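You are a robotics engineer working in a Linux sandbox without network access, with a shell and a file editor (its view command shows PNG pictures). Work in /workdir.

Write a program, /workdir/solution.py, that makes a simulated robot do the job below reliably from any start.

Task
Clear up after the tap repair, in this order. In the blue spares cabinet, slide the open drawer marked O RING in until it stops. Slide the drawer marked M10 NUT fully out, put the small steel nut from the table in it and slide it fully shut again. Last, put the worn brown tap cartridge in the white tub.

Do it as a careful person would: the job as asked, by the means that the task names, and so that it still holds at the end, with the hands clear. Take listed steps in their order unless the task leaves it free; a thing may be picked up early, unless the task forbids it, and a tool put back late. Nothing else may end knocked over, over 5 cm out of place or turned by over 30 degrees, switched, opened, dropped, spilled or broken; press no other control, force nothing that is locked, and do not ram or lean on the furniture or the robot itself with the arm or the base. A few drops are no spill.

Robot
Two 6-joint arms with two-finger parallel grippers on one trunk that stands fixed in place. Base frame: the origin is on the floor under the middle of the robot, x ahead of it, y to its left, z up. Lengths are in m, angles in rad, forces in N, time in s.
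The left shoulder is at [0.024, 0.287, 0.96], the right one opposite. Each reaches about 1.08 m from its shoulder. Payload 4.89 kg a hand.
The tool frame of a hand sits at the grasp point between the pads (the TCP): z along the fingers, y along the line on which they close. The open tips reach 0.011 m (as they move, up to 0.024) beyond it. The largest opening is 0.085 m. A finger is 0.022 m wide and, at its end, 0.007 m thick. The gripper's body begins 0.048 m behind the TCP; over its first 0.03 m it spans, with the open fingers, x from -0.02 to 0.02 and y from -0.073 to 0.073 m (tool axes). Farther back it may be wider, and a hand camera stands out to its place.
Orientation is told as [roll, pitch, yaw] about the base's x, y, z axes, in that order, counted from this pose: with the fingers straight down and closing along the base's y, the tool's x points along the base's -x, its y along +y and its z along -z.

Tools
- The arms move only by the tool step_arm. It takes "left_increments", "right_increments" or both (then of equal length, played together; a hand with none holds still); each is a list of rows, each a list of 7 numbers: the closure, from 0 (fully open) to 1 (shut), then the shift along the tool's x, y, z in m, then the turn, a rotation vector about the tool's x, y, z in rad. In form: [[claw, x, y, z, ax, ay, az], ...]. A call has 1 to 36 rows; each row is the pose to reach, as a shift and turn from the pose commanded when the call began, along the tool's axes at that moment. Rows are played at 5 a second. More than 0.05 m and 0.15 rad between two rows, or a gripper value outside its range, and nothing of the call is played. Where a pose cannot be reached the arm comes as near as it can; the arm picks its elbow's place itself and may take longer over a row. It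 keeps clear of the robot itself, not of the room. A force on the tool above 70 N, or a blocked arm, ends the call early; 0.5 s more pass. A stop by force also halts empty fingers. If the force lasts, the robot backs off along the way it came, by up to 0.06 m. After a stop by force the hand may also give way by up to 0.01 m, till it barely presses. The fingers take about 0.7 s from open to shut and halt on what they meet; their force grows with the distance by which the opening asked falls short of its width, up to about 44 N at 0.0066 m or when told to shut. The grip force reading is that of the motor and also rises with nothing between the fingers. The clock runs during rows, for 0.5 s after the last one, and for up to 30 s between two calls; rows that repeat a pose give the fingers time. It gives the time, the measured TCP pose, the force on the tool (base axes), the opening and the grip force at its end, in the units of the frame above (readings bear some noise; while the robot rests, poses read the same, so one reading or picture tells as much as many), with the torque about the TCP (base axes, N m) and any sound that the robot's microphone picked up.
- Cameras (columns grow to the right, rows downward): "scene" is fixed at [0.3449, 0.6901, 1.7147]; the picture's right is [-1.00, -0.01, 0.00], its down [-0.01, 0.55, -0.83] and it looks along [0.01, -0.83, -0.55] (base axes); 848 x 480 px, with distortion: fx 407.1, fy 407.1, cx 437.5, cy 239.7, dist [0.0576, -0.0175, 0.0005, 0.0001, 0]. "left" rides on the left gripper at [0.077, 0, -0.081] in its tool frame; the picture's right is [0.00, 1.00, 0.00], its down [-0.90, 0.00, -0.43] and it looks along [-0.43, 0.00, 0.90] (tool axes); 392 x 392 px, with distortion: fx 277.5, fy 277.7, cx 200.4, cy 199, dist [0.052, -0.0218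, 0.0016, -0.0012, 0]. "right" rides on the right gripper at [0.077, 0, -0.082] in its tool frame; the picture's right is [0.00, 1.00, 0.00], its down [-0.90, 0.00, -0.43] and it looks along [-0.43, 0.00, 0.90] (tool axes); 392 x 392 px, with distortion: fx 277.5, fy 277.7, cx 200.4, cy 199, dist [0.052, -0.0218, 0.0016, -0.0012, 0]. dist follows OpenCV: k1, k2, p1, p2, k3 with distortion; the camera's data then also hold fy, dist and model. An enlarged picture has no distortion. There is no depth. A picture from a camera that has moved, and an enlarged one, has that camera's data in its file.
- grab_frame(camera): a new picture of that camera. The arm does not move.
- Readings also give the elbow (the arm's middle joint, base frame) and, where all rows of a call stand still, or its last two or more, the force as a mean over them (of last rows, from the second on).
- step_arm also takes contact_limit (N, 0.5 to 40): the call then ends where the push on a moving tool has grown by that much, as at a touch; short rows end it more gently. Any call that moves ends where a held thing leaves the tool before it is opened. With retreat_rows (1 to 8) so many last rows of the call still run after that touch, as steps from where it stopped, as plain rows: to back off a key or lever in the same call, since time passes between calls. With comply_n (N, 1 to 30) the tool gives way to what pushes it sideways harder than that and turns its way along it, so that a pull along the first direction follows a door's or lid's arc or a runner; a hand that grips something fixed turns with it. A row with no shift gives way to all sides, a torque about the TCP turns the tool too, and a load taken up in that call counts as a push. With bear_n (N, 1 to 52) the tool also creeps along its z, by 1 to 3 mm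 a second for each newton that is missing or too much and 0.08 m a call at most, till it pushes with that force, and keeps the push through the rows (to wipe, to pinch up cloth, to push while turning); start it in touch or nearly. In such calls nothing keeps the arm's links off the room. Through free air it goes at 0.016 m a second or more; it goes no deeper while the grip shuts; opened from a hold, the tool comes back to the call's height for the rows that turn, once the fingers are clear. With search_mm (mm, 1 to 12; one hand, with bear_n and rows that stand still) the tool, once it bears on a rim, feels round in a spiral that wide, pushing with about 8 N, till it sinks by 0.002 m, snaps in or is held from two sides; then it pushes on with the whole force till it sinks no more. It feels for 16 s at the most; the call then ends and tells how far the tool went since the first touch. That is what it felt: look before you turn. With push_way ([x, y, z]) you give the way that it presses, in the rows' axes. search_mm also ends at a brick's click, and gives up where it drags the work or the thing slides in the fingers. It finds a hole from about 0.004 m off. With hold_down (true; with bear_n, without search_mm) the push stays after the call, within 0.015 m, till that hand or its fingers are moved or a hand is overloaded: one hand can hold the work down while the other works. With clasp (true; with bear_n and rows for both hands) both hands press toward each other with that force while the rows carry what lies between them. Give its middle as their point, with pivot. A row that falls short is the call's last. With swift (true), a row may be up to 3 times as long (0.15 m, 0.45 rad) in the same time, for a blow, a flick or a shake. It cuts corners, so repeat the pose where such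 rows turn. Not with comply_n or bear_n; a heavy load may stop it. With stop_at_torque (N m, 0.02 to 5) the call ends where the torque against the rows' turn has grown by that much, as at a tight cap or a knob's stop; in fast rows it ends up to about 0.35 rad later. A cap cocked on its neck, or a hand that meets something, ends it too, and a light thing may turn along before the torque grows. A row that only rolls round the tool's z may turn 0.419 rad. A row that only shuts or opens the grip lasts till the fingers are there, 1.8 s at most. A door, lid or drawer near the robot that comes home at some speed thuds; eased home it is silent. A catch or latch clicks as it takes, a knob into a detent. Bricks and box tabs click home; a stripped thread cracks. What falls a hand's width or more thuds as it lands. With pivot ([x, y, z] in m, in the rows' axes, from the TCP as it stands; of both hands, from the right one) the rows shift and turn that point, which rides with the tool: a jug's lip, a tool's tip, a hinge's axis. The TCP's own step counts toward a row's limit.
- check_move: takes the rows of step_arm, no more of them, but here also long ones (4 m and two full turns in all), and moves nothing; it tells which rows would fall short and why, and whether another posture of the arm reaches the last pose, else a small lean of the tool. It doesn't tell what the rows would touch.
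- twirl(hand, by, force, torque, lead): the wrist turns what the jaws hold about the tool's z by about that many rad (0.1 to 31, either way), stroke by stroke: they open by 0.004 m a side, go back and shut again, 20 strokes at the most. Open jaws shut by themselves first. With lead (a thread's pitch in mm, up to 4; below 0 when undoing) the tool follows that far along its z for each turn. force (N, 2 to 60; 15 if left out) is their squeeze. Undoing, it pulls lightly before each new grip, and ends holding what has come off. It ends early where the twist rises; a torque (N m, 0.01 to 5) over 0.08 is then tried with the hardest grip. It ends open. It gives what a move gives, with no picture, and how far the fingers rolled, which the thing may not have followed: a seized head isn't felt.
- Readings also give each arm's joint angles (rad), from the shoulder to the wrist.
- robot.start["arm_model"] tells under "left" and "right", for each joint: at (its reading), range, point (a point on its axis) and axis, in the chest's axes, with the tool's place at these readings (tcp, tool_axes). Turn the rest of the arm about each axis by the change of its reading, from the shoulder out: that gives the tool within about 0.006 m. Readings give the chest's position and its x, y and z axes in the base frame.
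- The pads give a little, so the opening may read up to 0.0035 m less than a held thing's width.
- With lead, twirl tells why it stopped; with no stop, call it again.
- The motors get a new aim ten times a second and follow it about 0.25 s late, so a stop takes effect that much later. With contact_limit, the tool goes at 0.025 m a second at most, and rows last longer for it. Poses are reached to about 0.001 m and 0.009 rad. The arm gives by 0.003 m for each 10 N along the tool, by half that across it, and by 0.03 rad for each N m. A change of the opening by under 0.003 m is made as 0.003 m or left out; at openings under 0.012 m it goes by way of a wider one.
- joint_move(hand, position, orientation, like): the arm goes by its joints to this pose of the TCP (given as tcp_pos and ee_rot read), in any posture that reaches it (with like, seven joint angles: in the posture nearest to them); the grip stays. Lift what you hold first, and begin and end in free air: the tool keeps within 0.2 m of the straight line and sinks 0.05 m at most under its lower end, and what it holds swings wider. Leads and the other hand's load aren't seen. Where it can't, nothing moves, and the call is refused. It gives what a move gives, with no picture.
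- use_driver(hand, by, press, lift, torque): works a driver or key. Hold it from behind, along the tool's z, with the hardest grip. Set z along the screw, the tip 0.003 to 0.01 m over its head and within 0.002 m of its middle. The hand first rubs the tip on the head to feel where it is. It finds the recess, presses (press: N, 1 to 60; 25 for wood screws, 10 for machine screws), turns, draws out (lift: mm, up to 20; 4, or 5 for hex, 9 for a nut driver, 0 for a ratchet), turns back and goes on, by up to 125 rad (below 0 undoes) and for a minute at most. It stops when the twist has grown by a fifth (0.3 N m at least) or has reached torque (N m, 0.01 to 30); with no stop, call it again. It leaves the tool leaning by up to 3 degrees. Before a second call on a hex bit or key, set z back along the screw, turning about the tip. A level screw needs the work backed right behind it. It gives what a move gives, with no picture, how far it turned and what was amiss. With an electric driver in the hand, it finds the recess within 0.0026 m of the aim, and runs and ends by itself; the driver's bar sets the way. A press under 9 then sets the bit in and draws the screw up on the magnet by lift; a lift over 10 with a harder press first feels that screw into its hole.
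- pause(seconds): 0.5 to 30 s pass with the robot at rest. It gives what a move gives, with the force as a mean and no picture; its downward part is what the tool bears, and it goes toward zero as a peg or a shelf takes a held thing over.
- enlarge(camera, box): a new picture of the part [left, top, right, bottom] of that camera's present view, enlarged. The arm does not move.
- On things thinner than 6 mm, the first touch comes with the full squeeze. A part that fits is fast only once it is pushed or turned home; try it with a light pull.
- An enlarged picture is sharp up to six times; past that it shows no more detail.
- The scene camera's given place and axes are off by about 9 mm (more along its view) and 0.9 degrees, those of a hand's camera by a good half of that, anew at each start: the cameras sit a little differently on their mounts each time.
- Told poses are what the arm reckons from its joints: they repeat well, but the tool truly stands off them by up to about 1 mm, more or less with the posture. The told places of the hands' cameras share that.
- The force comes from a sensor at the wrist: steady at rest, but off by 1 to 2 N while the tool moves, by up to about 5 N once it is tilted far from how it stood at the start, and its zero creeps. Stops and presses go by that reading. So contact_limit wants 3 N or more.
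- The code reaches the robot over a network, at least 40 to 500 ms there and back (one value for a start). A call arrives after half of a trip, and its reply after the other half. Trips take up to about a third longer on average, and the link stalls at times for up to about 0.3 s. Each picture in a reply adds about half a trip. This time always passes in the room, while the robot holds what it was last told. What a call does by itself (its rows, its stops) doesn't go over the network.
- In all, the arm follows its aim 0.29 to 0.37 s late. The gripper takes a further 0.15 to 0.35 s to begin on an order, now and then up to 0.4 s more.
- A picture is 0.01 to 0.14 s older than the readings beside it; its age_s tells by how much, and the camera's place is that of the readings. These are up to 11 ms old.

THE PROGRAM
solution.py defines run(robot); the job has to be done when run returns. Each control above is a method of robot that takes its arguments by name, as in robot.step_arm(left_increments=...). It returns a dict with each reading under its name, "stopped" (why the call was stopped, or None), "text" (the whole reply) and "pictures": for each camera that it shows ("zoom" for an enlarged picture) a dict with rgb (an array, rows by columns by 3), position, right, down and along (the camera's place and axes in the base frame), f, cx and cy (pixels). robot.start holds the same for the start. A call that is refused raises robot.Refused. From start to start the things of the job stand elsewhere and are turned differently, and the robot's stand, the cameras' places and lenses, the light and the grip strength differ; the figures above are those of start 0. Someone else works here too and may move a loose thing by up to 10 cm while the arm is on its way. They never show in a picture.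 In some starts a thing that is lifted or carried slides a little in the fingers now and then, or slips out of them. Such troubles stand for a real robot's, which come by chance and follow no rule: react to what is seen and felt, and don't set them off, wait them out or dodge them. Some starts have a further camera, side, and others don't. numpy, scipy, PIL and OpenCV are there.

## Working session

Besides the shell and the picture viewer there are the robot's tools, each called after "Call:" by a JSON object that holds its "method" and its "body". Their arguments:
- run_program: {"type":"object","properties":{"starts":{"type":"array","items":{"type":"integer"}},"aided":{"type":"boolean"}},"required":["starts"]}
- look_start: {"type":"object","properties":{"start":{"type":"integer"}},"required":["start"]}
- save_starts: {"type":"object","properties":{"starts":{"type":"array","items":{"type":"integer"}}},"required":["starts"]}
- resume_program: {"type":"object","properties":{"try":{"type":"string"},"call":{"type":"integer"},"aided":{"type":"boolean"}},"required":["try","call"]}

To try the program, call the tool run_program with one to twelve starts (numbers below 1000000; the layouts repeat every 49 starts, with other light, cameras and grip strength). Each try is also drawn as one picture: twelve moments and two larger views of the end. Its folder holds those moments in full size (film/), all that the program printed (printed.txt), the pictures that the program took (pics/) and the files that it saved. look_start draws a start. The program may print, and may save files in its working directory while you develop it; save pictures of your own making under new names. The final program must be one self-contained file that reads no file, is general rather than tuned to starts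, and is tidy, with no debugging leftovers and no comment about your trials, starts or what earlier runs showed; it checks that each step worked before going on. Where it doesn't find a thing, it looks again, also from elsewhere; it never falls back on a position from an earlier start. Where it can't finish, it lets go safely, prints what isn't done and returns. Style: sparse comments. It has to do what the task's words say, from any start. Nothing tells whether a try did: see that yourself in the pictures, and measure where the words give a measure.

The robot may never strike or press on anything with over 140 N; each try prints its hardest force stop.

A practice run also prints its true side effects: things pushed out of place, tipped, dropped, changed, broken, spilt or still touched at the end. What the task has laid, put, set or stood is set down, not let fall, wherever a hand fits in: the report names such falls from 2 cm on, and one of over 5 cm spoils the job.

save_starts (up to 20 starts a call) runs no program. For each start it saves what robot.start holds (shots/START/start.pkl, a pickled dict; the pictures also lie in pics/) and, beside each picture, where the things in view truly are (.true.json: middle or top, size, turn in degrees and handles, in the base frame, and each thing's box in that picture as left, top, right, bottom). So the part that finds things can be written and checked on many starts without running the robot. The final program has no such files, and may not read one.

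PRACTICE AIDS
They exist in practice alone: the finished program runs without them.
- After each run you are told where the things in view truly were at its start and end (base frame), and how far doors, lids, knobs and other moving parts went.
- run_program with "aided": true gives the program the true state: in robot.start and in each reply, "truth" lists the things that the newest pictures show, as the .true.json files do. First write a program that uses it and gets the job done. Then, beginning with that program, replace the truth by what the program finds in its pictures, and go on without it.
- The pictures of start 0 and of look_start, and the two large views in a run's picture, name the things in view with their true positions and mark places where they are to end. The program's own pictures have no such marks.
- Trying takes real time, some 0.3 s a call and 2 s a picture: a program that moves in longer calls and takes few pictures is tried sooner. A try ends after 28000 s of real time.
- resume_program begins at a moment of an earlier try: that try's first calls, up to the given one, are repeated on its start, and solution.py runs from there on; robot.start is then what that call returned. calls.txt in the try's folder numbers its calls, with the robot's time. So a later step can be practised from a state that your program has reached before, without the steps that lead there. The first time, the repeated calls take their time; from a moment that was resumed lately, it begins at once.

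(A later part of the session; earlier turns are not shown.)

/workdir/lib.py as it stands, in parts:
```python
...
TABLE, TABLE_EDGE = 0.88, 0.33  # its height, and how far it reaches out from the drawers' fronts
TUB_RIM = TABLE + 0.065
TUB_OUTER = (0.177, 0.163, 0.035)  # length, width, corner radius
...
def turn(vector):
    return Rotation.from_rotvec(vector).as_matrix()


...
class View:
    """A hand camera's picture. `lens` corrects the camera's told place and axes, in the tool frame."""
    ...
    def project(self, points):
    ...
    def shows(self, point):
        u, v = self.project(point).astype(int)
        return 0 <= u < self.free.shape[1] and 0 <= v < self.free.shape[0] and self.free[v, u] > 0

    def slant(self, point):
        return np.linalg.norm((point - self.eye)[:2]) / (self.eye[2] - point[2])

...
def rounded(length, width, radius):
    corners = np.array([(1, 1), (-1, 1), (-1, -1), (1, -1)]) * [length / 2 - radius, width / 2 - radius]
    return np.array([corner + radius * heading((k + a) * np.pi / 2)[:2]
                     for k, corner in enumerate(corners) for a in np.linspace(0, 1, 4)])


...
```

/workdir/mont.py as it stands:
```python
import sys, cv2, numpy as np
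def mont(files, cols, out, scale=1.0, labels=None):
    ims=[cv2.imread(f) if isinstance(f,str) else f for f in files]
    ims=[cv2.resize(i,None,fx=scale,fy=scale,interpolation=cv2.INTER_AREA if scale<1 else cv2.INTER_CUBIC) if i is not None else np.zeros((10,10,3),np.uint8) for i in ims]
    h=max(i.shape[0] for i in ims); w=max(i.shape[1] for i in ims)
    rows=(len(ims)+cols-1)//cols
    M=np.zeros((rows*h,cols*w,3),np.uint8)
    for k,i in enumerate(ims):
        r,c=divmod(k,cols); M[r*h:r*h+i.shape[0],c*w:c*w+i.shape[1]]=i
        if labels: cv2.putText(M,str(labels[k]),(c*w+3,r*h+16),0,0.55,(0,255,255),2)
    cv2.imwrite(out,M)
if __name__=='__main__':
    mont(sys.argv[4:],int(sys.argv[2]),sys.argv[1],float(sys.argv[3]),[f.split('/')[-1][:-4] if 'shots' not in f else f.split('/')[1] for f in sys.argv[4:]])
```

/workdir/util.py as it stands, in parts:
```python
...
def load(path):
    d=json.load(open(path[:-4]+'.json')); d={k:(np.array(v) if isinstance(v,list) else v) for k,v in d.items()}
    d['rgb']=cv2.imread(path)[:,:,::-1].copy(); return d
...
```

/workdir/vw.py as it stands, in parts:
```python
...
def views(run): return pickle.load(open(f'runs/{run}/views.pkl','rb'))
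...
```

Call:
{"method": "run_program", "body": {"starts": [130,115,117,118,121,132,139,142]}}

```text
start 130: the program ran to its end; ended at 239 s after 124 calls; force stops 0; side effects: none; picture: runs/011_start130/film.png
truly, at the start (base frame, m): O ring drawer middle [0.499, 0.2, 1.133], slid to 0.12 (shut 0.0, open 0.12); M10 nut drawer middle [0.619, 0.07, 1.224], slid to 0.0 (shut 0.0, open 0.12); steel nut middle [0.264, 0.137, 0.882], turned -38.0 degrees; worn tap cartridge middle [0.268, -0.022, 0.891], turned 119.0 degrees; food tub middle [0.39, -0.06, 0.912], turned -90.0 degrees; gland nut drawer middle [0.619, -0.06, 1.224], slid to 0.0 (shut 0.0, open 0.12); spray rose drawer middle [0.619, -0.06, 1.315], slid to 0.0 (shut 0.0, open 0.12); drain seal drawer middle [0.619, -0.06, 1.133], slid to 0.0 (shut 0.0, open 0.12); wall plug drawer middle [0.619, 0.2, 1.406], slid to 0.0 (shut 0.0, open 0.12); table foot drawer middle [0.619, -0.06, 1.406], slid to 0.0 (shut 0.0, open 0.12); 13 A fuse drawer middle [0.619, 0.33, 1.406], slid to 0.0 (shut 0.0, open 0.12); rack clip drawer middle [0.619, 0.07, 1.406], slid to 0.0 (shut 0.0, open 0.12); wash jet drawer middle [0.619, 0.2, 1.315], slid to 0.0 (shut 0.0, open 0.12); table foot middle [0.666, -0.029, 1.397], turned -90.0 degrees; cold cartridge drawer middle [0.619, 0.33, 1.315], slid to 0.0 (shut 0.0, open 0.12); rinse jet drawer middle [0.619, 0.07, 1.315], slid to 0.0 (shut 0.0, open 0.12)
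truly, at the end (base frame, m): O ring drawer middle [0.619, 0.2, 1.133], slid to -0.0 (shut 0.0, open 0.12); M10 nut drawer middle [0.619, 0.07, 1.224], slid to -0.0 (shut 0.0, open 0.12); steel nut middle [0.636, 0.069, 1.206], turned 58.0 degrees; worn tap cartridge middle [0.388, -0.06, 0.895], turned 178.0 degrees; food tub middle [0.39, -0.06, 0.912], turned -90.0 degrees; M8 nut drawer middle [0.619, 0.2, 1.224], slid to 0.0 (shut 0.0, open 0.12); fibre washer drawer middle [0.619, 0.07, 1.133], slid to 0.0 (shut 0.0, open 0.12); wash jet drawer middle [0.619, 0.2, 1.315], slid to 0.0 (shut 0.0, open 0.12); rinse jet drawer middle [0.619, 0.07, 1.315], slid to 0.0 (shut 0.0, open 0.12); adjustable spanner middle [0.4, 0.35, 0.888], turned -96.0 degrees; hose washer drawer middle [0.619, 0.33, 1.133], slid to 0.0 (shut 0.0, open 0.12); M6 nut drawer middle [0.619, 0.33, 1.224], slid to 0.0 (shut 0.0, open 0.12); O ring seal middle [0.665, 0.227, 1.114], turned -8.0 degrees; drain seal drawer middle [0.619, -0.06, 1.133], slid to 0.0 (shut 0.0, open 0.12); gland nut drawer middle [0.619, -0.06, 1.224], slid to 0.0 (shut 0.0, open 0.12); cold cartridge drawer middle [0.619, 0.33, 1.315], slid to 0.0 (shut 0.0, open 0.12)
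truly, parts that move: O ring drawer slides from 0 (shut) to 120 (open) mm: 120 at the start, -0 to 120 on the way, -0 at the end; M10 nut drawer slides from 0 (shut) to 120 (open) mm: 0 at the start, 0 to 120 on the way, -0 at the end; gland nut drawer slides from 0 (shut) to 120 (open) mm: 0 at the start, 0 to 0 on the way, 0 at the end; spray rose drawer slides from 0 (shut) to 120 (open) mm: 0 at the start, 0 to 0 on the way, 0 at the end; drain seal drawer slides from 0 (shut) to 120 (open) mm: 0 at the start, 0 to 0 on the way, 0 at the end; wall plug drawer slides from 0 (shut) to 120 (open) mm: 0 at the start, 0 to 0 on the way, 0 at the end; table foot drawer slides from 0 (shut) to 120 (open) mm: 0 at the start, 0 to 0 on the way, 0 at the end; 13 A fuse drawer slides from 0 (shut) to 120 (open) mm: 0 at the start, 0 to 0 on the way, 0 at the end

start 115: the program ran to its end; ended at 272 s after 159 calls; force stops 0; side effects: none; picture: runs/011_start115/film.png
truly, at the start (base frame, m): O ring drawer middle [0.549, 0.15, 1.133], slid to 0.12 (shut 0.0, open 0.12); M10 nut drawer middle [0.669, 0.02, 1.224], slid to 0.0 (shut 0.0, open 0.12); steel nut middle [0.487, 0.034, 0.882], turned 87.0 degrees; worn tap cartridge middle [0.418, 0.013, 0.891], turned -179.0 degrees; food tub middle [0.398, -0.086, 0.912], turned 2.0 degrees; wall plug drawer middle [0.669, 0.15, 1.406], slid to 0.0 (shut 0.0, open 0.12); table foot drawer middle [0.669, -0.11, 1.406], slid to 0.0 (shut 0.0, open 0.12); 13 A fuse drawer middle [0.669, 0.28, 1.406], slid to 0.0 (shut 0.0, open 0.12); rack clip drawer middle [0.669, 0.02, 1.406], slid to 0.0 (shut 0.0, open 0.12); wash jet drawer middle [0.669, 0.15, 1.315], slid to 0.0 (shut 0.0, open 0.12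); spray rose drawer middle [0.669, -0.11, 1.315], slid to 0.0 (shut 0.0, open 0.12); cold cartridge drawer middle [0.669, 0.28, 1.315], slid to 0.0 (shut 0.0, open 0.12); rinse jet drawer middle [0.669, 0.02, 1.315], slid to 0.0 (shut 0.0, open 0.12); gland nut drawer middle [0.669, -0.11, 1.224], slid to 0.0 (shut 0.0, open 0.12); M8 nut drawer middle [0.669, 0.15, 1.224], slid to 0.0 (shut 0.0, open 0.12); O ring seal middle [0.542, 0.181, 1.114], turned -144.0 degrees
truly, at the end (base frame, m): O ring drawer middle [0.669, 0.15, 1.133], slid to -0.0 (shut 0.0, open 0.12); M10 nut drawer middle [0.669, 0.02, 1.224], slid to -0.0 (shut 0.0, open 0.12); worn tap cartridge middle [0.398, -0.084, 0.894], turned -110.0 degrees; food tub middle [0.398, -0.086, 0.912], turned 2.0 degrees; M8 nut drawer middle [0.669, 0.15, 1.224], slid to 0.0 (shut 0.0, open 0.12); adjustable spanner middle [0.45, 0.3, 0.888], turned -96.0 degrees; wash jet drawer middle [0.669, 0.15, 1.315], slid to 0.0 (shut 0.0, open 0.12); fibre washer drawer middle [0.669, 0.02, 1.133], slid to 0.0 (shut 0.0, open 0.12); M6 nut drawer middle [0.669, 0.28, 1.224], slid to 0.0 (shut 0.0, open 0.12); hose washer drawer middle [0.669, 0.28, 1.133], slid to 0.0 (shut 0.0, open 0.12); rinse jet drawer middle [0.669, 0.02, 1.315], slid to 0.0 (shut 0.0, open 0.12); cold cartridge drawer middle [0.669, 0.28, 1.315], slid to 0.0 (shut 0.0, open 0.12); cross screwdriver middle [0.34, 0.37, 0.895], turned -82.0 degrees; wall plug drawer middle [0.669, 0.15, 1.406], slid to 0.0 (shut 0.0, open 0.12); cold tap cartridge middle [0.687, 0.311, 1.306], turned 0.0 degrees; rack clip drawer middle [0.669, 0.02, 1.406], slid to 0.0 (shut 0.0, open 0.12)
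truly, parts that move: O ring drawer slides from 0 (shut) to 120 (open) mm: 120 at the start, -0 to 120 on the way, -0 at the end; M10 nut drawer slides from 0 (shut) to 120 (open) mm: 0 at the start, 0 to 120 on the way, -0 at the end; wall plug drawer slides from 0 (shut) to 120 (open) mm: 0 at the start, 0 to 0 on the way, 0 at the end; table foot drawer slides from 0 (shut) to 120 (open) mm: 0 at the start, 0 to 0 on the way, 0 at the end; 13 A fuse drawer slides from 0 (shut) to 120 (open) mm: 0 at the start, 0 to 0 on the way, 0 at the end; rack clip drawer slides from 0 (shut) to 120 (open) mm: 0 at the start, 0 to 0 on the way, 0 at the end; wash jet drawer slides from 0 (shut) to 120 (open) mm: 0 at the start, 0 to 0 on the way, 0 at the end; spray rose drawer slides from 0 (shut) to 120 (open) mm: 0 at the start, 0 to 0 on the way, 0 at the end
Trying again: it slipped out of the fingers
Trying again: a move was stopped: stopped in row 4 (left hand): the held thing left the tool; the commanded pose is now the measured one
Trying again: it slipped out of the fingers

start 117: the program ran to its end; ended at 335 s after 166 calls; force stops 0; side effects: none; picture: runs/011_start117/film.png
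truly, at the start (base frame, m): O ring drawer middle [0.499, 0.2, 1.133], slid to 0.12 (shut 0.0, open 0.12); M10 nut drawer middle [0.619, 0.07, 1.224], slid to 0.0 (shut 0.0, open 0.12); steel nut middle [0.284, -0.009, 0.882], turned -10.0 degrees; worn tap cartridge middle [0.34, 0.149, 0.891], turned -20.0 degrees; food tub middle [0.393, -0.001, 0.912], turned 8.0 degrees; gland nut drawer middle [0.619, -0.06, 1.224], slid to 0.0 (shut 0.0, open 0.12); spray rose middle [0.666, -0.088, 1.304], turned -66.0 degrees; spray rose drawer middle [0.619, -0.06, 1.315], slid to 0.0 (shut 0.0, open 0.12); drain seal drawer middle [0.619, -0.06, 1.133], slid to 0.0 (shut 0.0, open 0.12); wall plug drawer middle [0.619, 0.2, 1.406], slid to 0.0 (shut 0.0, open 0.12); table foot middle [0.666, -0.092, 1.397], turned -96.0 degrees; table foot drawer middle [0.619, -0.06, 1.406], slid to 0.0 (shut 0.0, open 0.12); table foot middle [0.664, -0.058, 1.397], turned -90.0 degrees; rack clip drawer middle [0.619, 0.07, 1.406], slid to 0.0 (shut 0.0, open 0.12); 13 A fuse drawer middle [0.619, 0.33, 1.406], slid to 0.0 (shut 0.0, open 0.12); wash jet drawer middle [0.619, 0.2, 1.315], slid to 0.0 (shut 0.0, open 0.12)
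truly, at the end (base frame, m): O ring drawer middle [0.619, 0.2, 1.133], slid to -0.0 (shut 0.0, open 0.12); M10 nut drawer middle [0.619, 0.07, 1.224], slid to -0.0 (shut 0.0, open 0.12); worn tap cartridge middle [0.391, -0.001, 0.895], turned 10.0 degrees; food tub middle [0.393, -0.001, 0.912], turned 8.0 degrees; M8 nut drawer middle [0.619, 0.2, 1.224], slid to 0.0 (shut 0.0, open 0.12); fibre washer drawer middle [0.619, 0.07, 1.133], slid to 0.0 (shut 0.0, open 0.12); wash jet drawer middle [0.619, 0.2, 1.315], slid to 0.0 (shut 0.0, open 0.12); rinse jet drawer middle [0.619, 0.07, 1.315], slid to 0.0 (shut 0.0, open 0.12); adjustable spanner middle [0.4, 0.35, 0.888], turned -96.0 degrees; O ring seal middle [0.662, 0.17, 1.114], turned -121.0 degrees; hose washer drawer middle [0.619, 0.33, 1.133], slid to 0.0 (shut 0.0, open 0.12); M6 nut drawer middle [0.619, 0.33, 1.224], slid to 0.0 (shut 0.0, open 0.12); O ring seal middle [0.665, 0.198, 1.114], turned -136.0 degrees; O ring seal middle [0.665, 0.227, 1.114], turned -8.0 degrees; drain seal drawer middle [0.619, -0.06, 1.133], slid to 0.0 (shut 0.0, open 0.12); gland nut drawer middle [0.619, -0.06, 1.224], slid to 0.0 (shut 0.0, open 0.12)
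truly, parts that move: O ring drawer slides from 0 (shut) to 120 (open) mm: 120 at the start, -0 to 120 on the way, -0 at the end; M10 nut drawer slides from 0 (shut) to 120 (open) mm: 0 at the start, 0 to 120 on the way, -0 at the end; gland nut drawer slides from 0 (shut) to 120 (open) mm: 0 at the start, 0 to 0 on the way, 0 at the end; spray rose drawer slides from 0 (shut) to 120 (open) mm: 0 at the start, 0 to 0 on the way, 0 at the end; drain seal drawer slides from 0 (shut) to 120 (open) mm: 0 at the start, 0 to 0 on the way, 0 at the end; wall plug drawer slides from 0 (shut) to 120 (open) mm: 0 at the start, 0 to 0 on the way, 0 at the end; table foot drawer slides from 0 (shut) to 120 (open) mm: 0 at the start, 0 to 0 on the way, 0 at the end; rack clip drawer slides from 0 (shut) to 120 (open) mm: 0 at the start, 0 to 0 on the way, 0 at the end
Trying again: the fingers didn't close on the cartridge

start 118: the program ran to its end; ended at 289 s after 162 calls; force stops 0; side effects: none; picture: runs/011_start118/film.png
truly, at the start (base frame, m): O ring drawer middle [0.499, 0.2, 1.133], slid to 0.12 (shut 0.0, open 0.12); M10 nut drawer middle [0.619, 0.07, 1.224], slid to 0.0 (shut 0.0, open 0.12); steel nut middle [0.442, 0.083, 0.882], turned 126.0 degrees; worn tap cartridge middle [0.266, 0.064, 0.891], turned 19.0 degrees; food tub middle [0.39, -0.06, 0.912], turned -90.0 degrees; gland nut drawer middle [0.619, -0.06, 1.224], slid to 0.0 (shut 0.0, open 0.12); spray rose drawer middle [0.619, -0.06, 1.315], slid to 0.0 (shut 0.0, open 0.12); drain seal drawer middle [0.619, -0.06, 1.133], slid to 0.0 (shut 0.0, open 0.12); wall plug drawer middle [0.619, 0.2, 1.406], slid to 0.0 (shut 0.0, open 0.12); table foot drawer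 middle [0.619, -0.06, 1.406], slid to 0.0 (shut 0.0, open 0.12); 13 A fuse drawer middle [0.619, 0.33, 1.406], slid to 0.0 (shut 0.0, open 0.12); rack clip drawer middle [0.619, 0.07, 1.406], slid to 0.0 (shut 0.0, open 0.12); wash jet drawer middle [0.619, 0.2, 1.315], slid to 0.0 (shut 0.0, open 0.12); cold cartridge drawer middle [0.619, 0.33, 1.315], slid to 0.0 (shut 0.0, open 0.12); rinse jet drawer middle [0.619, 0.07, 1.315], slid to 0.0 (shut 0.0, open 0.12); M8 nut drawer middle [0.619, 0.2, 1.224], slid to 0.0 (shut 0.0, open 0.12)
truly, at the end (base frame, m): O ring drawer middle [0.619, 0.2, 1.133], slid to -0.0 (shut 0.0, open 0.12); M10 nut drawer middle [0.619, 0.07, 1.224], slid to -0.0 (shut 0.0, open 0.12); worn tap cartridge middle [0.386, -0.06, 0.894], turned -4.0 degrees; food tub middle [0.39, -0.06, 0.912], turned -90.0 degrees; M8 nut drawer middle [0.619, 0.2, 1.224], slid to 0.0 (shut 0.0, open 0.12); fibre washer drawer middle [0.619, 0.07, 1.133], slid to 0.0 (shut 0.0, open 0.12); wash jet drawer middle [0.619, 0.2, 1.315], slid to 0.0 (shut 0.0, open 0.12); rinse jet drawer middle [0.619, 0.07, 1.315], slid to 0.0 (shut 0.0, open 0.12); adjustable spanner middle [0.4, 0.35, 0.888], turned -96.0 degrees; M6 nut drawer middle [0.619, 0.33, 1.224], slid to 0.0 (shut 0.0, open 0.12); hose washer drawer middle [0.619, 0.33, 1.133], slid to 0.0 (shut 0.0, open 0.12); wash jet middle [0.665, 0.172, 1.304], turned -117.0 degrees; gland nut drawer middle [0.619, -0.06, 1.224], slid to 0.0 (shut 0.0, open 0.12); drain seal drawer middle [0.619, -0.06, 1.133], slid to 0.0 (shut 0.0, open 0.12); rinse jet middle [0.668, 0.103, 1.304], turned -75.0 degrees; wash jet middle [0.663, 0.233, 1.304], turned -66.0 degrees
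truly, parts that move: O ring drawer slides from 0 (shut) to 120 (open) mm: 120 at the start, -0 to 120 on the way, -0 at the end; M10 nut drawer slides from 0 (shut) to 120 (open) mm: 0 at the start, 0 to 120 on the way, -0 at the end; gland nut drawer slides from 0 (shut) to 120 (open) mm: 0 at the start, 0 to 0 on the way, 0 at the end; spray rose drawer slides from 0 (shut) to 120 (open) mm: 0 at the start, 0 to 0 on the way, 0 at the end; drain seal drawer slides from 0 (shut) to 120 (open) mm: 0 at the start, 0 to 0 on the way, 0 at the end; wall plug drawer slides from 0 (shut) to 120 (open) mm: 0 at the start, 0 to 0 on the way, 0 at the end; table foot drawer slides from 0 (shut) to 120 (open) mm: 0 at the start, 0 to 0 on the way, 0 at the end; 13 A fuse drawer slides from 0 (shut) to 120 (open) mm: 0 at the start, 0 to 0 on the way, 0 at the end
Trying again: it slipped out of the fingers
Trying again: it slipped out of the fingers

start 121: the program ran to its end; ended at 174 s after 97 calls; force stops 0; side effects: none; picture: runs/011_start121/film.png
truly, at the start (base frame, m): O ring drawer middle [0.449, 0.1, 1.133], slid to 0.12 (shut 0.0, open 0.12); M10 nut drawer middle [0.569, -0.03, 1.224], slid to 0.0 (shut 0.0, open 0.12); steel nut middle [0.267, -0.009, 0.882], turned 79.0 degrees; worn tap cartridge middle [0.201, 0.003, 0.891], turned -119.0 degrees; food tub middle [0.264, -0.143, 0.912], turned 87.0 degrees; table foot drawer middle [0.569, -0.16, 1.406], slid to 0.0 (shut 0.0, open 0.12); wall plug drawer middle [0.569, 0.1, 1.406], slid to 0.0 (shut 0.0, open 0.12); 13 A fuse drawer middle [0.569, 0.23, 1.406], slid to 0.0 (shut 0.0, open 0.12); rack clip drawer middle [0.569, -0.03, 1.406], slid to 0.0 (shut 0.0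, open 0.12); spray rose drawer middle [0.569, -0.16, 1.315], slid to 0.0 (shut 0.0, open 0.12); wash jet drawer middle [0.569, 0.1, 1.315], slid to 0.0 (shut 0.0, open 0.12); cold cartridge drawer middle [0.569, 0.23, 1.315], slid to 0.0 (shut 0.0, open 0.12); rinse jet drawer middle [0.569, -0.03, 1.315], slid to 0.0 (shut 0.0, open 0.12); cold tap cartridge middle [0.585, 0.201, 1.306], turned 0.0 degrees; wash jet middle [0.613, 0.133, 1.304], turned -66.0 degrees; spray rose middle [0.618, -0.13, 1.304], turned -70.0 degrees
truly, at the end (base frame, m): O ring drawer middle [0.569, 0.1, 1.133], slid to -0.0 (shut 0.0, open 0.12); M10 nut drawer middle [0.569, -0.03, 1.224], slid to -0.0 (shut 0.0, open 0.12); steel nut middle [0.588, -0.03, 1.206], turned 158.0 degrees; worn tap cartridge middle [0.261, -0.145, 0.895], turned -178.0 degrees; food tub middle [0.264, -0.143, 0.912], turned 87.0 degrees; M8 nut drawer middle [0.569, 0.1, 1.224], slid to 0.0 (shut 0.0, open 0.12); O ring seal middle [0.566, 0.1, 1.114], turned -141.0 degrees; adjustable spanner middle [0.35, 0.25, 0.888], turned -96.0 degrees; M6 nut drawer middle [0.569, 0.23, 1.224], slid to 0.0 (shut 0.0, open 0.12); hose washer drawer middle [0.569, 0.23, 1.133], slid to 0.0 (shut 0.0, open 0.12); cross screwdriver middle [0.24, 0.32, 0.895], turned -82.0 degrees; wash jet drawer middle [0.569, 0.1, 1.315], slid to 0.0 (shut 0.0, open 0.12); cold cartridge drawer middle [0.569, 0.23, 1.315], slid to 0.0 (shut 0.0, open 0.12); table foot drawer middle [0.569, -0.16, 1.406], slid to 0.0 (shut 0.0, open 0.12); fibre washer drawer middle [0.569, -0.03, 1.133], slid to 0.0 (shut 0.0, open 0.12); O ring seal middle [0.615, 0.098, 1.114], turned -136.0 degrees
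truly, parts that move: O ring drawer slides from 0 (shut) to 120 (open) mm: 120 at the start, -0 to 120 on the way, -0 at the end; M10 nut drawer slides from 0 (shut) to 120 (open) mm: 0 at the start, 0 to 120 on the way, -0 at the end; table foot drawer slides from 0 (shut) to 120 (open) mm: 0 at the start, 0 to 0 on the way, 0 at the end; wall plug drawer slides from 0 (shut) to 120 (open) mm: 0 at the start, 0 to 0 on the way, 0 at the end; 13 A fuse drawer slides from 0 (shut) to 120 (open) mm: 0 at the start, 0 to 0 on the way, 0 at the end; rack clip drawer slides from 0 (shut) to 120 (open) mm: 0 at the start, 0 to 0 on the way, 0 at the end; spray rose drawer slides from 0 (shut) to 120 (open) mm: 0 at the start, 0 to 0 on the way, 0 at the end; wash jet drawer slides from 0 (shut) to 120 (open) mm: 0 at the start, 0 to 0 on the way, 0 at the end

start 132: the program ran to its end; ended at 216 s after 117 calls; force stops 0; side effects: none; picture: runs/011_start132/film.png
truly, at the start (base frame, m): O ring drawer middle [0.499, 0.15, 1.133], slid to 0.12 (shut 0.0, open 0.12); M10 nut drawer middle [0.619, 0.02, 1.224], slid to 0.0 (shut 0.0, open 0.12); steel nut middle [0.445, 0.099, 0.882], turned 158.0 degrees; worn tap cartridge middle [0.267, 0.026, 0.891], turned 66.0 degrees; food tub middle [0.395, -0.093, 0.912], turned 171.0 degrees; table foot drawer middle [0.619, -0.11, 1.406], slid to 0.0 (shut 0.0, open 0.12); wall plug drawer middle [0.619, 0.15, 1.406], slid to 0.0 (shut 0.0, open 0.12); 13 A fuse drawer middle [0.619, 0.28, 1.406], slid to 0.0 (shut 0.0, open 0.12); spray rose drawer middle [0.619, -0.11, 1.315], slid to 0.0 (shut 0.0, open 0.12); rack clip drawer middle [0.619, 0.02, 1.406], slid to 0.0 (shut 0.0, open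 0.12); wash jet drawer middle [0.619, 0.15, 1.315], slid to 0.0 (shut 0.0, open 0.12); cold cartridge drawer middle [0.619, 0.28, 1.315], slid to 0.0 (shut 0.0, open 0.12); rinse jet drawer middle [0.619, 0.02, 1.315], slid to 0.0 (shut 0.0, open 0.12); cold tap cartridge middle [0.635, 0.251, 1.306], turned 0.0 degrees; spray rose middle [0.666, -0.138, 1.304], turned -66.0 degrees; spray rose middle [0.668, -0.079, 1.304], turned -70.0 degrees
truly, at the end (base frame, m): O ring drawer middle [0.619, 0.15, 1.133], slid to -0.0 (shut 0.0, open 0.12); M10 nut drawer middle [0.619, 0.02, 1.224], slid to -0.0 (shut 0.0, open 0.12); steel nut middle [0.637, 0.019, 1.206], turned 21.0 degrees; worn tap cartridge middle [0.393, -0.095, 0.895], turned 36.0 degrees; food tub middle [0.395, -0.093, 0.912], turned 171.0 degrees; M8 nut drawer middle [0.619, 0.15, 1.224], slid to 0.0 (shut 0.0, open 0.12); O ring seal middle [0.616, 0.15, 1.114], turned -141.0 degrees; adjustable spanner middle [0.4, 0.3, 0.888], turned -96.0 degrees; wash jet drawer middle [0.619, 0.15, 1.315], slid to 0.0 (shut 0.0, open 0.12); M6 nut drawer middle [0.619, 0.28, 1.224], slid to 0.0 (shut 0.0, open 0.12); hose washer drawer middle [0.619, 0.28, 1.133], slid to 0.0 (shut 0.0, open 0.12); fibre washer drawer middle [0.619, 0.02, 1.133], slid to 0.0 (shut 0.0, open 0.12); O ring seal middle [0.662, 0.12, 1.114], turned -121.0 degrees; O ring seal middle [0.665, 0.148, 1.114], turned -136.0 degrees; cold cartridge drawer middle [0.619, 0.28, 1.315], slid to 0.0 (shut 0.0, open 0.12); rinse jet drawer middle [0.619, 0.02, 1.315], slid to 0.0 (shut 0.0, open 0.12)
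truly, parts that move: O ring drawer slides from 0 (shut) to 120 (open) mm: 120 at the start, -0 to 120 on the way, -0 at the end; M10 nut drawer slides from 0 (shut) to 120 (open) mm: 0 at the start, 0 to 120 on the way, -0 at the end; table foot drawer slides from 0 (shut) to 120 (open) mm: 0 at the start, 0 to 0 on the way, 0 at the end; wall plug drawer slides from 0 (shut) to 120 (open) mm: 0 at the start, 0 to 0 on the way, 0 at the end; 13 A fuse drawer slides from 0 (shut) to 120 (open) mm: 0 at the start, 0 to 0 on the way, 0 at the end; spray rose drawer slides from 0 (shut) to 120 (open) mm: 0 at the start, 0 to 0 on the way, 0 at the end; rack clip drawer slides from 0 (shut) to 120 (open) mm: 0 at the start, 0 to 0 on the way, 0 at the end; wash jet drawer slides from 0 (shut) to 120 (open) mm: 0 at the start, 0 to 0 on the way, 0 at the end
Trying again: it slipped out of the fingers

start 139: the program ran to its end; ended at 96 s after 51 calls; force stops 0; side effects: none; picture: runs/011_start139/film.png
truly, at the start (base frame, m): O ring drawer middle [0.499, 0.15, 1.133], slid to 0.12 (shut 0.0, open 0.12); M10 nut drawer middle [0.619, 0.02, 1.224], slid to 0.0 (shut 0.0, open 0.12); steel nut middle [0.405, 0.008, 0.882], turned -34.0 degrees; worn tap cartridge middle [0.28, 0.072, 0.891], turned 70.0 degrees; food tub middle [0.37, -0.108, 0.912], turned 104.0 degrees; gland nut drawer middle [0.619, -0.11, 1.224], slid to 0.0 (shut 0.0, open 0.12); spray rose drawer middle [0.619, -0.11, 1.315], slid to 0.0 (shut 0.0, open 0.12); drain seal drawer middle [0.619, -0.11, 1.133], slid to 0.0 (shut 0.0, open 0.12); table foot drawer middle [0.619, -0.11, 1.406], slid to 0.0 (shut 0.0, open 0.12); wall plug drawer middle [0.619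, 0.15, 1.406], slid to 0.0 (shut 0.0, open 0.12); 13 A fuse drawer middle [0.619, 0.28, 1.406], slid to 0.0 (shut 0.0, open 0.12); wash jet drawer middle [0.619, 0.15, 1.315], slid to 0.0 (shut 0.0, open 0.12); rack clip drawer middle [0.619, 0.02, 1.406], slid to 0.0 (shut 0.0, open 0.12); rinse jet middle [0.663, -0.007, 1.304], turned -84.0 degrees; cold cartridge drawer middle [0.619, 0.28, 1.315], slid to 0.0 (shut 0.0, open 0.12); rinse jet drawer middle [0.619, 0.02, 1.315], slid to 0.0 (shut 0.0, open 0.12)
truly, at the end (base frame, m): O ring drawer middle [0.619, 0.15, 1.133], slid to -0.0 (shut 0.0, open 0.12); M10 nut drawer middle [0.619, 0.02, 1.224], slid to 0.0 (shut 0.0, open 0.12); steel nut middle [0.387, 0.004, 0.882], turned -37.0 degrees; worn tap cartridge middle [0.28, 0.072, 0.891], turned 70.0 degrees; food tub middle [0.37, -0.108, 0.912], turned 104.0 degrees; M8 nut drawer middle [0.619, 0.15, 1.224], slid to 0.0 (shut 0.0, open 0.12); adjustable spanner middle [0.4, 0.3, 0.888], turned -96.0 degrees; wash jet drawer middle [0.619, 0.15, 1.315], slid to 0.0 (shut 0.0, open 0.12); M6 nut drawer middle [0.619, 0.28, 1.224], slid to 0.0 (shut 0.0, open 0.12); hose washer drawer middle [0.619, 0.28, 1.133], slid to 0.0 (shut 0.0, open 0.12); fibre washer drawer middle [0.619, 0.02, 1.133], slid to 0.0 (shut 0.0, open 0.12); cold cartridge drawer middle [0.619, 0.28, 1.315], slid to 0.0 (shut 0.0, open 0.12); rinse jet drawer middle [0.619, 0.02, 1.315], slid to 0.0 (shut 0.0, open 0.12); cold tap cartridge middle [0.635, 0.251, 1.306], turned 0.0 degrees; cross screwdriver middle [0.29, 0.37, 0.895], turned -82.0 degrees; wall plug drawer middle [0.619, 0.15, 1.406], slid to 0.0 (shut 0.0, open 0.12)
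truly, parts that move: O ring drawer slides from 0 (shut) to 120 (open) mm: 120 at the start, -0 to 120 on the way, -0 at the end; M10 nut drawer slides from 0 (shut) to 120 (open) mm: 0 at the start, 0 to 0 on the way, 0 at the end; gland nut drawer slides from 0 (shut) to 120 (open) mm: 0 at the start, 0 to 0 on the way, 0 at the end; spray rose drawer slides from 0 (shut) to 120 (open) mm: 0 at the start, 0 to 0 on the way, 0 at the end; drain seal drawer slides from 0 (shut) to 120 (open) mm: 0 at the start, 0 to 0 on the way, 0 at the end; table foot drawer slides from 0 (shut) to 120 (open) mm: 0 at the start, 0 to 0 on the way, 0 at the end; wall plug drawer slides from 0 (shut) to 120 (open) mm: 0 at the start, 0 to 0 on the way, 0 at the end; 13 A fuse drawer slides from 0 (shut) to 120 (open) mm: 0 at the start, 0 to 0 on the way, 0 at the end
Trying again: the fingers didn't close on the nut
Stopped, because the nut can't be reached. Not done: putting the nut in the pulled-out M10 NUT drawer; shutting the M10 NUT drawer; putting the cartridge in the tub.

start 142: the program ran to its end; ended at 279 s after 143 calls; force stops 0; side effects: none; picture: runs/011_start142/film.png
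truly, at the start (base frame, m): O ring drawer middle [0.449, 0.15, 1.133], slid to 0.12 (shut 0.0, open 0.12); M10 nut drawer middle [0.569, 0.02, 1.224], slid to 0.0 (shut 0.0, open 0.12); worn tap cartridge middle [0.361, 0.11, 0.891], turned -104.0 degrees; food tub middle [0.34, -0.11, 0.912], turned -90.0 degrees; table foot drawer middle [0.569, -0.11, 1.406], slid to 0.0 (shut 0.0, open 0.12); rack clip drawer middle [0.569, 0.02, 1.406], slid to 0.0 (shut 0.0, open 0.12); wall plug drawer middle [0.569, 0.15, 1.406], slid to 0.0 (shut 0.0, open 0.12); spray rose drawer middle [0.569, -0.11, 1.315], slid to 0.0 (shut 0.0, open 0.12); 13 A fuse drawer middle [0.569, 0.28, 1.406], slid to 0.0 (shut 0.0, open 0.12); rinse jet drawer middle [0.569, 0.02, 1.315], slid to 0.0 (shut 0.0, open 0.12); wash jet drawer middle [0.569, 0.15, 1.315], slid to 0.0 (shut 0.0, open 0.12); cold cartridge drawer middle [0.569, 0.28, 1.315], slid to 0.0 (shut 0.0, open 0.12); spray rose middle [0.616, -0.138, 1.304], turned -66.0 degrees; spray rose middle [0.618, -0.079, 1.304], turned -70.0 degrees; cold tap cartridge middle [0.585, 0.251, 1.306], turned 0.0 degrees; rinse jet middle [0.613, -0.007, 1.304], turned -84.0 degrees
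truly, at the end (base frame, m): O ring drawer middle [0.569, 0.15, 1.133], slid to -0.0 (shut 0.0, open 0.12); M10 nut drawer middle [0.569, 0.02, 1.224], slid to -0.0 (shut 0.0, open 0.12); worn tap cartridge middle [0.339, -0.105, 0.895], turned -94.0 degrees; food tub middle [0.34, -0.11, 0.912], turned -90.0 degrees; O ring seal middle [0.562, 0.181, 1.114], turned -144.0 degrees; M8 nut drawer middle [0.569, 0.15, 1.224], slid to 0.0 (shut 0.0, open 0.12); adjustable spanner middle [0.35, 0.3, 0.888], turned -96.0 degrees; wash jet drawer middle [0.569, 0.15, 1.315], slid to 0.0 (shut 0.0, open 0.12); fibre washer drawer middle [0.569, 0.02, 1.133], slid to 0.0 (shut 0.0, open 0.12); hose washer drawer middle [0.569, 0.28, 1.133], slid to 0.0 (shut 0.0, open 0.12); M6 nut drawer middle [0.569, 0.28, 1.224], slid to 0.0 (shut 0.0, open 0.12); O ring seal middle [0.615, 0.177, 1.114], turned -8.0 degrees; rinse jet drawer middle [0.569, 0.02, 1.315], slid to 0.0 (shut 0.0, open 0.12); cold cartridge drawer middle [0.569, 0.28, 1.315], slid to 0.0 (shut 0.0, open 0.12); table foot drawer middle [0.569, -0.11, 1.406], slid to 0.0 (shut 0.0, open 0.12); wall plug drawer middle [0.569, 0.15, 1.406], slid to 0.0 (shut 0.0, open 0.12)
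truly, parts that move: O ring drawer slides from 0 (shut) to 120 (open) mm: 120 at the start, -0 to 120 on the way, -0 at the end; M10 nut drawer slides from 0 (shut) to 120 (open) mm: 0 at the start, 0 to 120 on the way, -0 at the end; table foot drawer slides from 0 (shut) to 120 (open) mm: 0 at the start, 0 to 0 on the way, 0 at the end; rack clip drawer slides from 0 (shut) to 120 (open) mm: 0 at the start, 0 to 0 on the way, 0 at the end; wall plug drawer slides from 0 (shut) to 120 (open) mm: 0 at the start, 0 to 0 on the way, 0 at the end; spray rose drawer slides from 0 (shut) to 120 (open) mm: 0 at the start, 0 to 0 on the way, 0 at the end; 13 A fuse drawer slides from 0 (shut) to 120 (open) mm: 0 at the start, 0 to 0 on the way, 0 at the end; rinse jet drawer slides from 0 (shut) to 120 (open) mm: 0 at the start, 0 to 0 on the way, 0 at the end
Trying again: it slipped out of the fingers
```

```bash
cd /workdir; cat > lg.sh <<'E'
grep -v "nut 0\.[0-4]\| tub \|feel \|brown\|shape\|label\|fingers 0.0[2368]\|no way\|ring" "$@" | sed 's/np.float64//; s/stopped in row.*//' | cut -c1-170
E
sh lg.sh runs/011_start139/log.txt; echo; sh lg.sh runs/011_start117/log.txt | tail -28; echo; grep -h SLIP runs/011_*/log.txt | cut -c1-125; grep -h "edge$" runs/011_*/log.txt | awk '$3>0.55'; grep -h changed runs/01[01]_*/log.txt | grep mm2 | awk '{printf $3" "}'
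```

```text
cabinet [0.5619 0.1504 1.2409] yaw -0.07 cells 9 lens [ 0.0026  0.0055 -0.0006 -0.0051 -0.0047 -0.0046]
[42] == shut None out {}
  #7 nut 0.89 [0.4052 0.0093] 55 
[49] choose [0.4052 0.0141 0.9063] [-24.   0.  90.] gap 0.028 cost 54.0 via 1
[49] == upright_with_drawer_out False out {}
[49] choose [0.405  0.0085 0.9054] [-10.   2.  80.] gap 0.028 cost 43.2 via 1
  #9 nut 0.76 [0.4038 0.0083] 55 
[56] choose [0.4038 0.0099 0.906 ] [-16.   0.  90.] gap 0.028 cost 46.5 via 1
[68] descend -0.3
[72] SOUND/STOP  
[72] fingers 0.000 -> 0.0
PRINT Trying again: the fingers didn't close on the nut
  #12 nut 0.88 [0.3879 0.0048] 55 
[83] choose [0.3871 0.0095 0.9063] [-24.  -4. -80.] gap 0.028 cost 55.9 via 1
[83] == upright_with_drawer_out False out {}
[83] choose [0.3871 0.0095 0.9063] [-24.  -4. -80.] gap 0.028 cost 55.9 via 1
  #14 nut 0.89 [0.3881 0.004 ] 55 
[90] choose NONE
PRINT Stopped, because the nut can't be reached. Not done: putting the nut in the pulled-out M10 NUT drawer; shutting the M10 NUT drawer; putting the cartridge in the tub

  #14 nut 0.78 [0.2936 0.24  ] 20 
[129] choose [0.2936 0.24   0.9039] [  0.   0. -40.] gap 0.028 cost 0.7 via 1
[141] descend 0.1
[144] fingers 0.000 -> 0.0112
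[146] choose [0.514  0.0694 1.2384] [  0. -18.   0.] gap 0.02 cost 17.0 via 3
[164] descend 0.5
  #15 changed 119 mm2
[172] == nut_into_drawer None out {(0, 0): (0.11947954842345204)}
[192] == shut None out {}
[199] choose [0.3448 0.1465 0.9029] [  0.   0. -22.] gap 0.038 cost 0.8 via 1
[204] choose [0.3455 0.1466 0.9029] [  0.   0. -20.] gap 0.038 cost 0.4 via 1
[216] descend 0.3
[220] fingers 0.000 -> 0.0
PRINT Trying again: the fingers didn't close on the cartridge
[230] choose [0.4187 0.1298 0.9054] [-15. -20. -36.] gap 0.038 cost 47.3 via 1
[246] choose [0.4188 0.1298 0.9054] [-15. -20. -36.] gap 0.038 cost 48.3 via 1
[259] descend 0.1
[262] fingers 0.000 -> 0.0199
[264] choose [0.3315 0.2029 0.9089] [ -9. -23. -21.] gap 0.0319 cost -57.1 via 1
[277] descend 0.2
[280] == set_aside None out {}
[283] choose [0.337  0.2005 0.9029] [  0.   0. -20.] gap 0.038 cost 0.7 via 1
[288] choose [0.337  0.2005 0.9029] [  0.   0. -20.] gap 0.038 cost 0.4 via 1
[301] descend 0.1
[304] fingers 0.000 -> 0.0199
[306] choose [ 0.3964 -0.0007  0.9064] [-0. -0. 10.] gap 0.0319 cost 0.7 via 1
[320] descend 4.0
[330] == cartridge_into_tub None out {}

[130] SLIP from [0.385  0.099  1.0039] [0. 0. 0.] at [0.4211 0.15   1.0708] [ -0. -18.   0.] gap 0.0 stopped in row 6 (left h
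[224] SLIP from [0.3905 0.0927 0.9934] [-7.  3. 67.] at [0.3798 0.1219 0.9967] [-1.  7. 11.] gap 0.0 None | ''
[138] SLIP from [0.3369 0.1598 1.0038] [ -0.   0. -70.] at [0.3447 0.1681 1.0038] [ -0.  -4. -55.] gap 0.0 stopped in row 3 (
[232] SLIP from [0.2731 0.0657 0.9067] [-0. -0. 20.] at [0.2727 0.066  1.0032] [ 0. -0. 20.] gap 0.0 stopped in row 5 (left h
[97] SLIP from [0.4341 0.1121 1.0037] [ -8.  -7. -50.] at [0.3889 0.1395 1.0036] [ -2. -15. -14.] gap 0.0 stopped in row 6 (l
[216] SLIP from [0.3592 0.1082 1.0034] [-0. -0. 76.] at [ 0.3452 -0.0221  1.004 ] [ 0. -0. 31.] gap 0.0 stopped in row 7 (lef
222 134 91 148 99 124 90 89 87 119 109 311 104 269 117 
```

```bash
cd /workdir; python3 - <<'E'
import pickle,glob
from lib import *
from mont import mont
ims=[];lab=[]
for run,tub in (('010_start130',(0.39,-0.06,-90)),('011_start139',(0.37,-0.108,104))):
  c=np.array([tub[0],tub[1],0.91]); L=[]
  for k,d in enumerate(pickle.load(open(f'runs/{run}/views.pkl','rb'))):
    v=View.__new__(View); v.__dict__.update(d)
    if v.focal[0]<300 and v.shows(c) and v.eye[2]<1.2: L.append((v.slant(c),k,v))
  L.sort(key=lambda t:-t[0])
  for sl,k,v in L[:6:3]:
    im=cv2.resize(v.rgb[:,:,::-1],None,fx=1.5,fy=1.5,interpolation=cv2.INTER_CUBIC)
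    for size,z,col in ((TUB_OUTER,TUB_RIM,(0,0,255)),(TUB_OUTER,TUB_RIM-0.012,(255,0,0)),((0.156,0.142,0.025),TABLE,(0,255,0))):
        P=np.c_[rounded(*size),np.zeros(16)]@turn(Z*np.radians(tub[2])).T+[tub[0],tub[1],z]
        for q in v.project(P): cv2.circle(im,tuple(np.round((q+0.5)*1.5-0.5).astype(int).tolist()),1,col,-1)
    ims.append(im);lab.append(f'{k} {sl:.1f}')
mont(ims[:3],3,'v/a.png',1,lab[:3])
E
```

```text
(no output)
```

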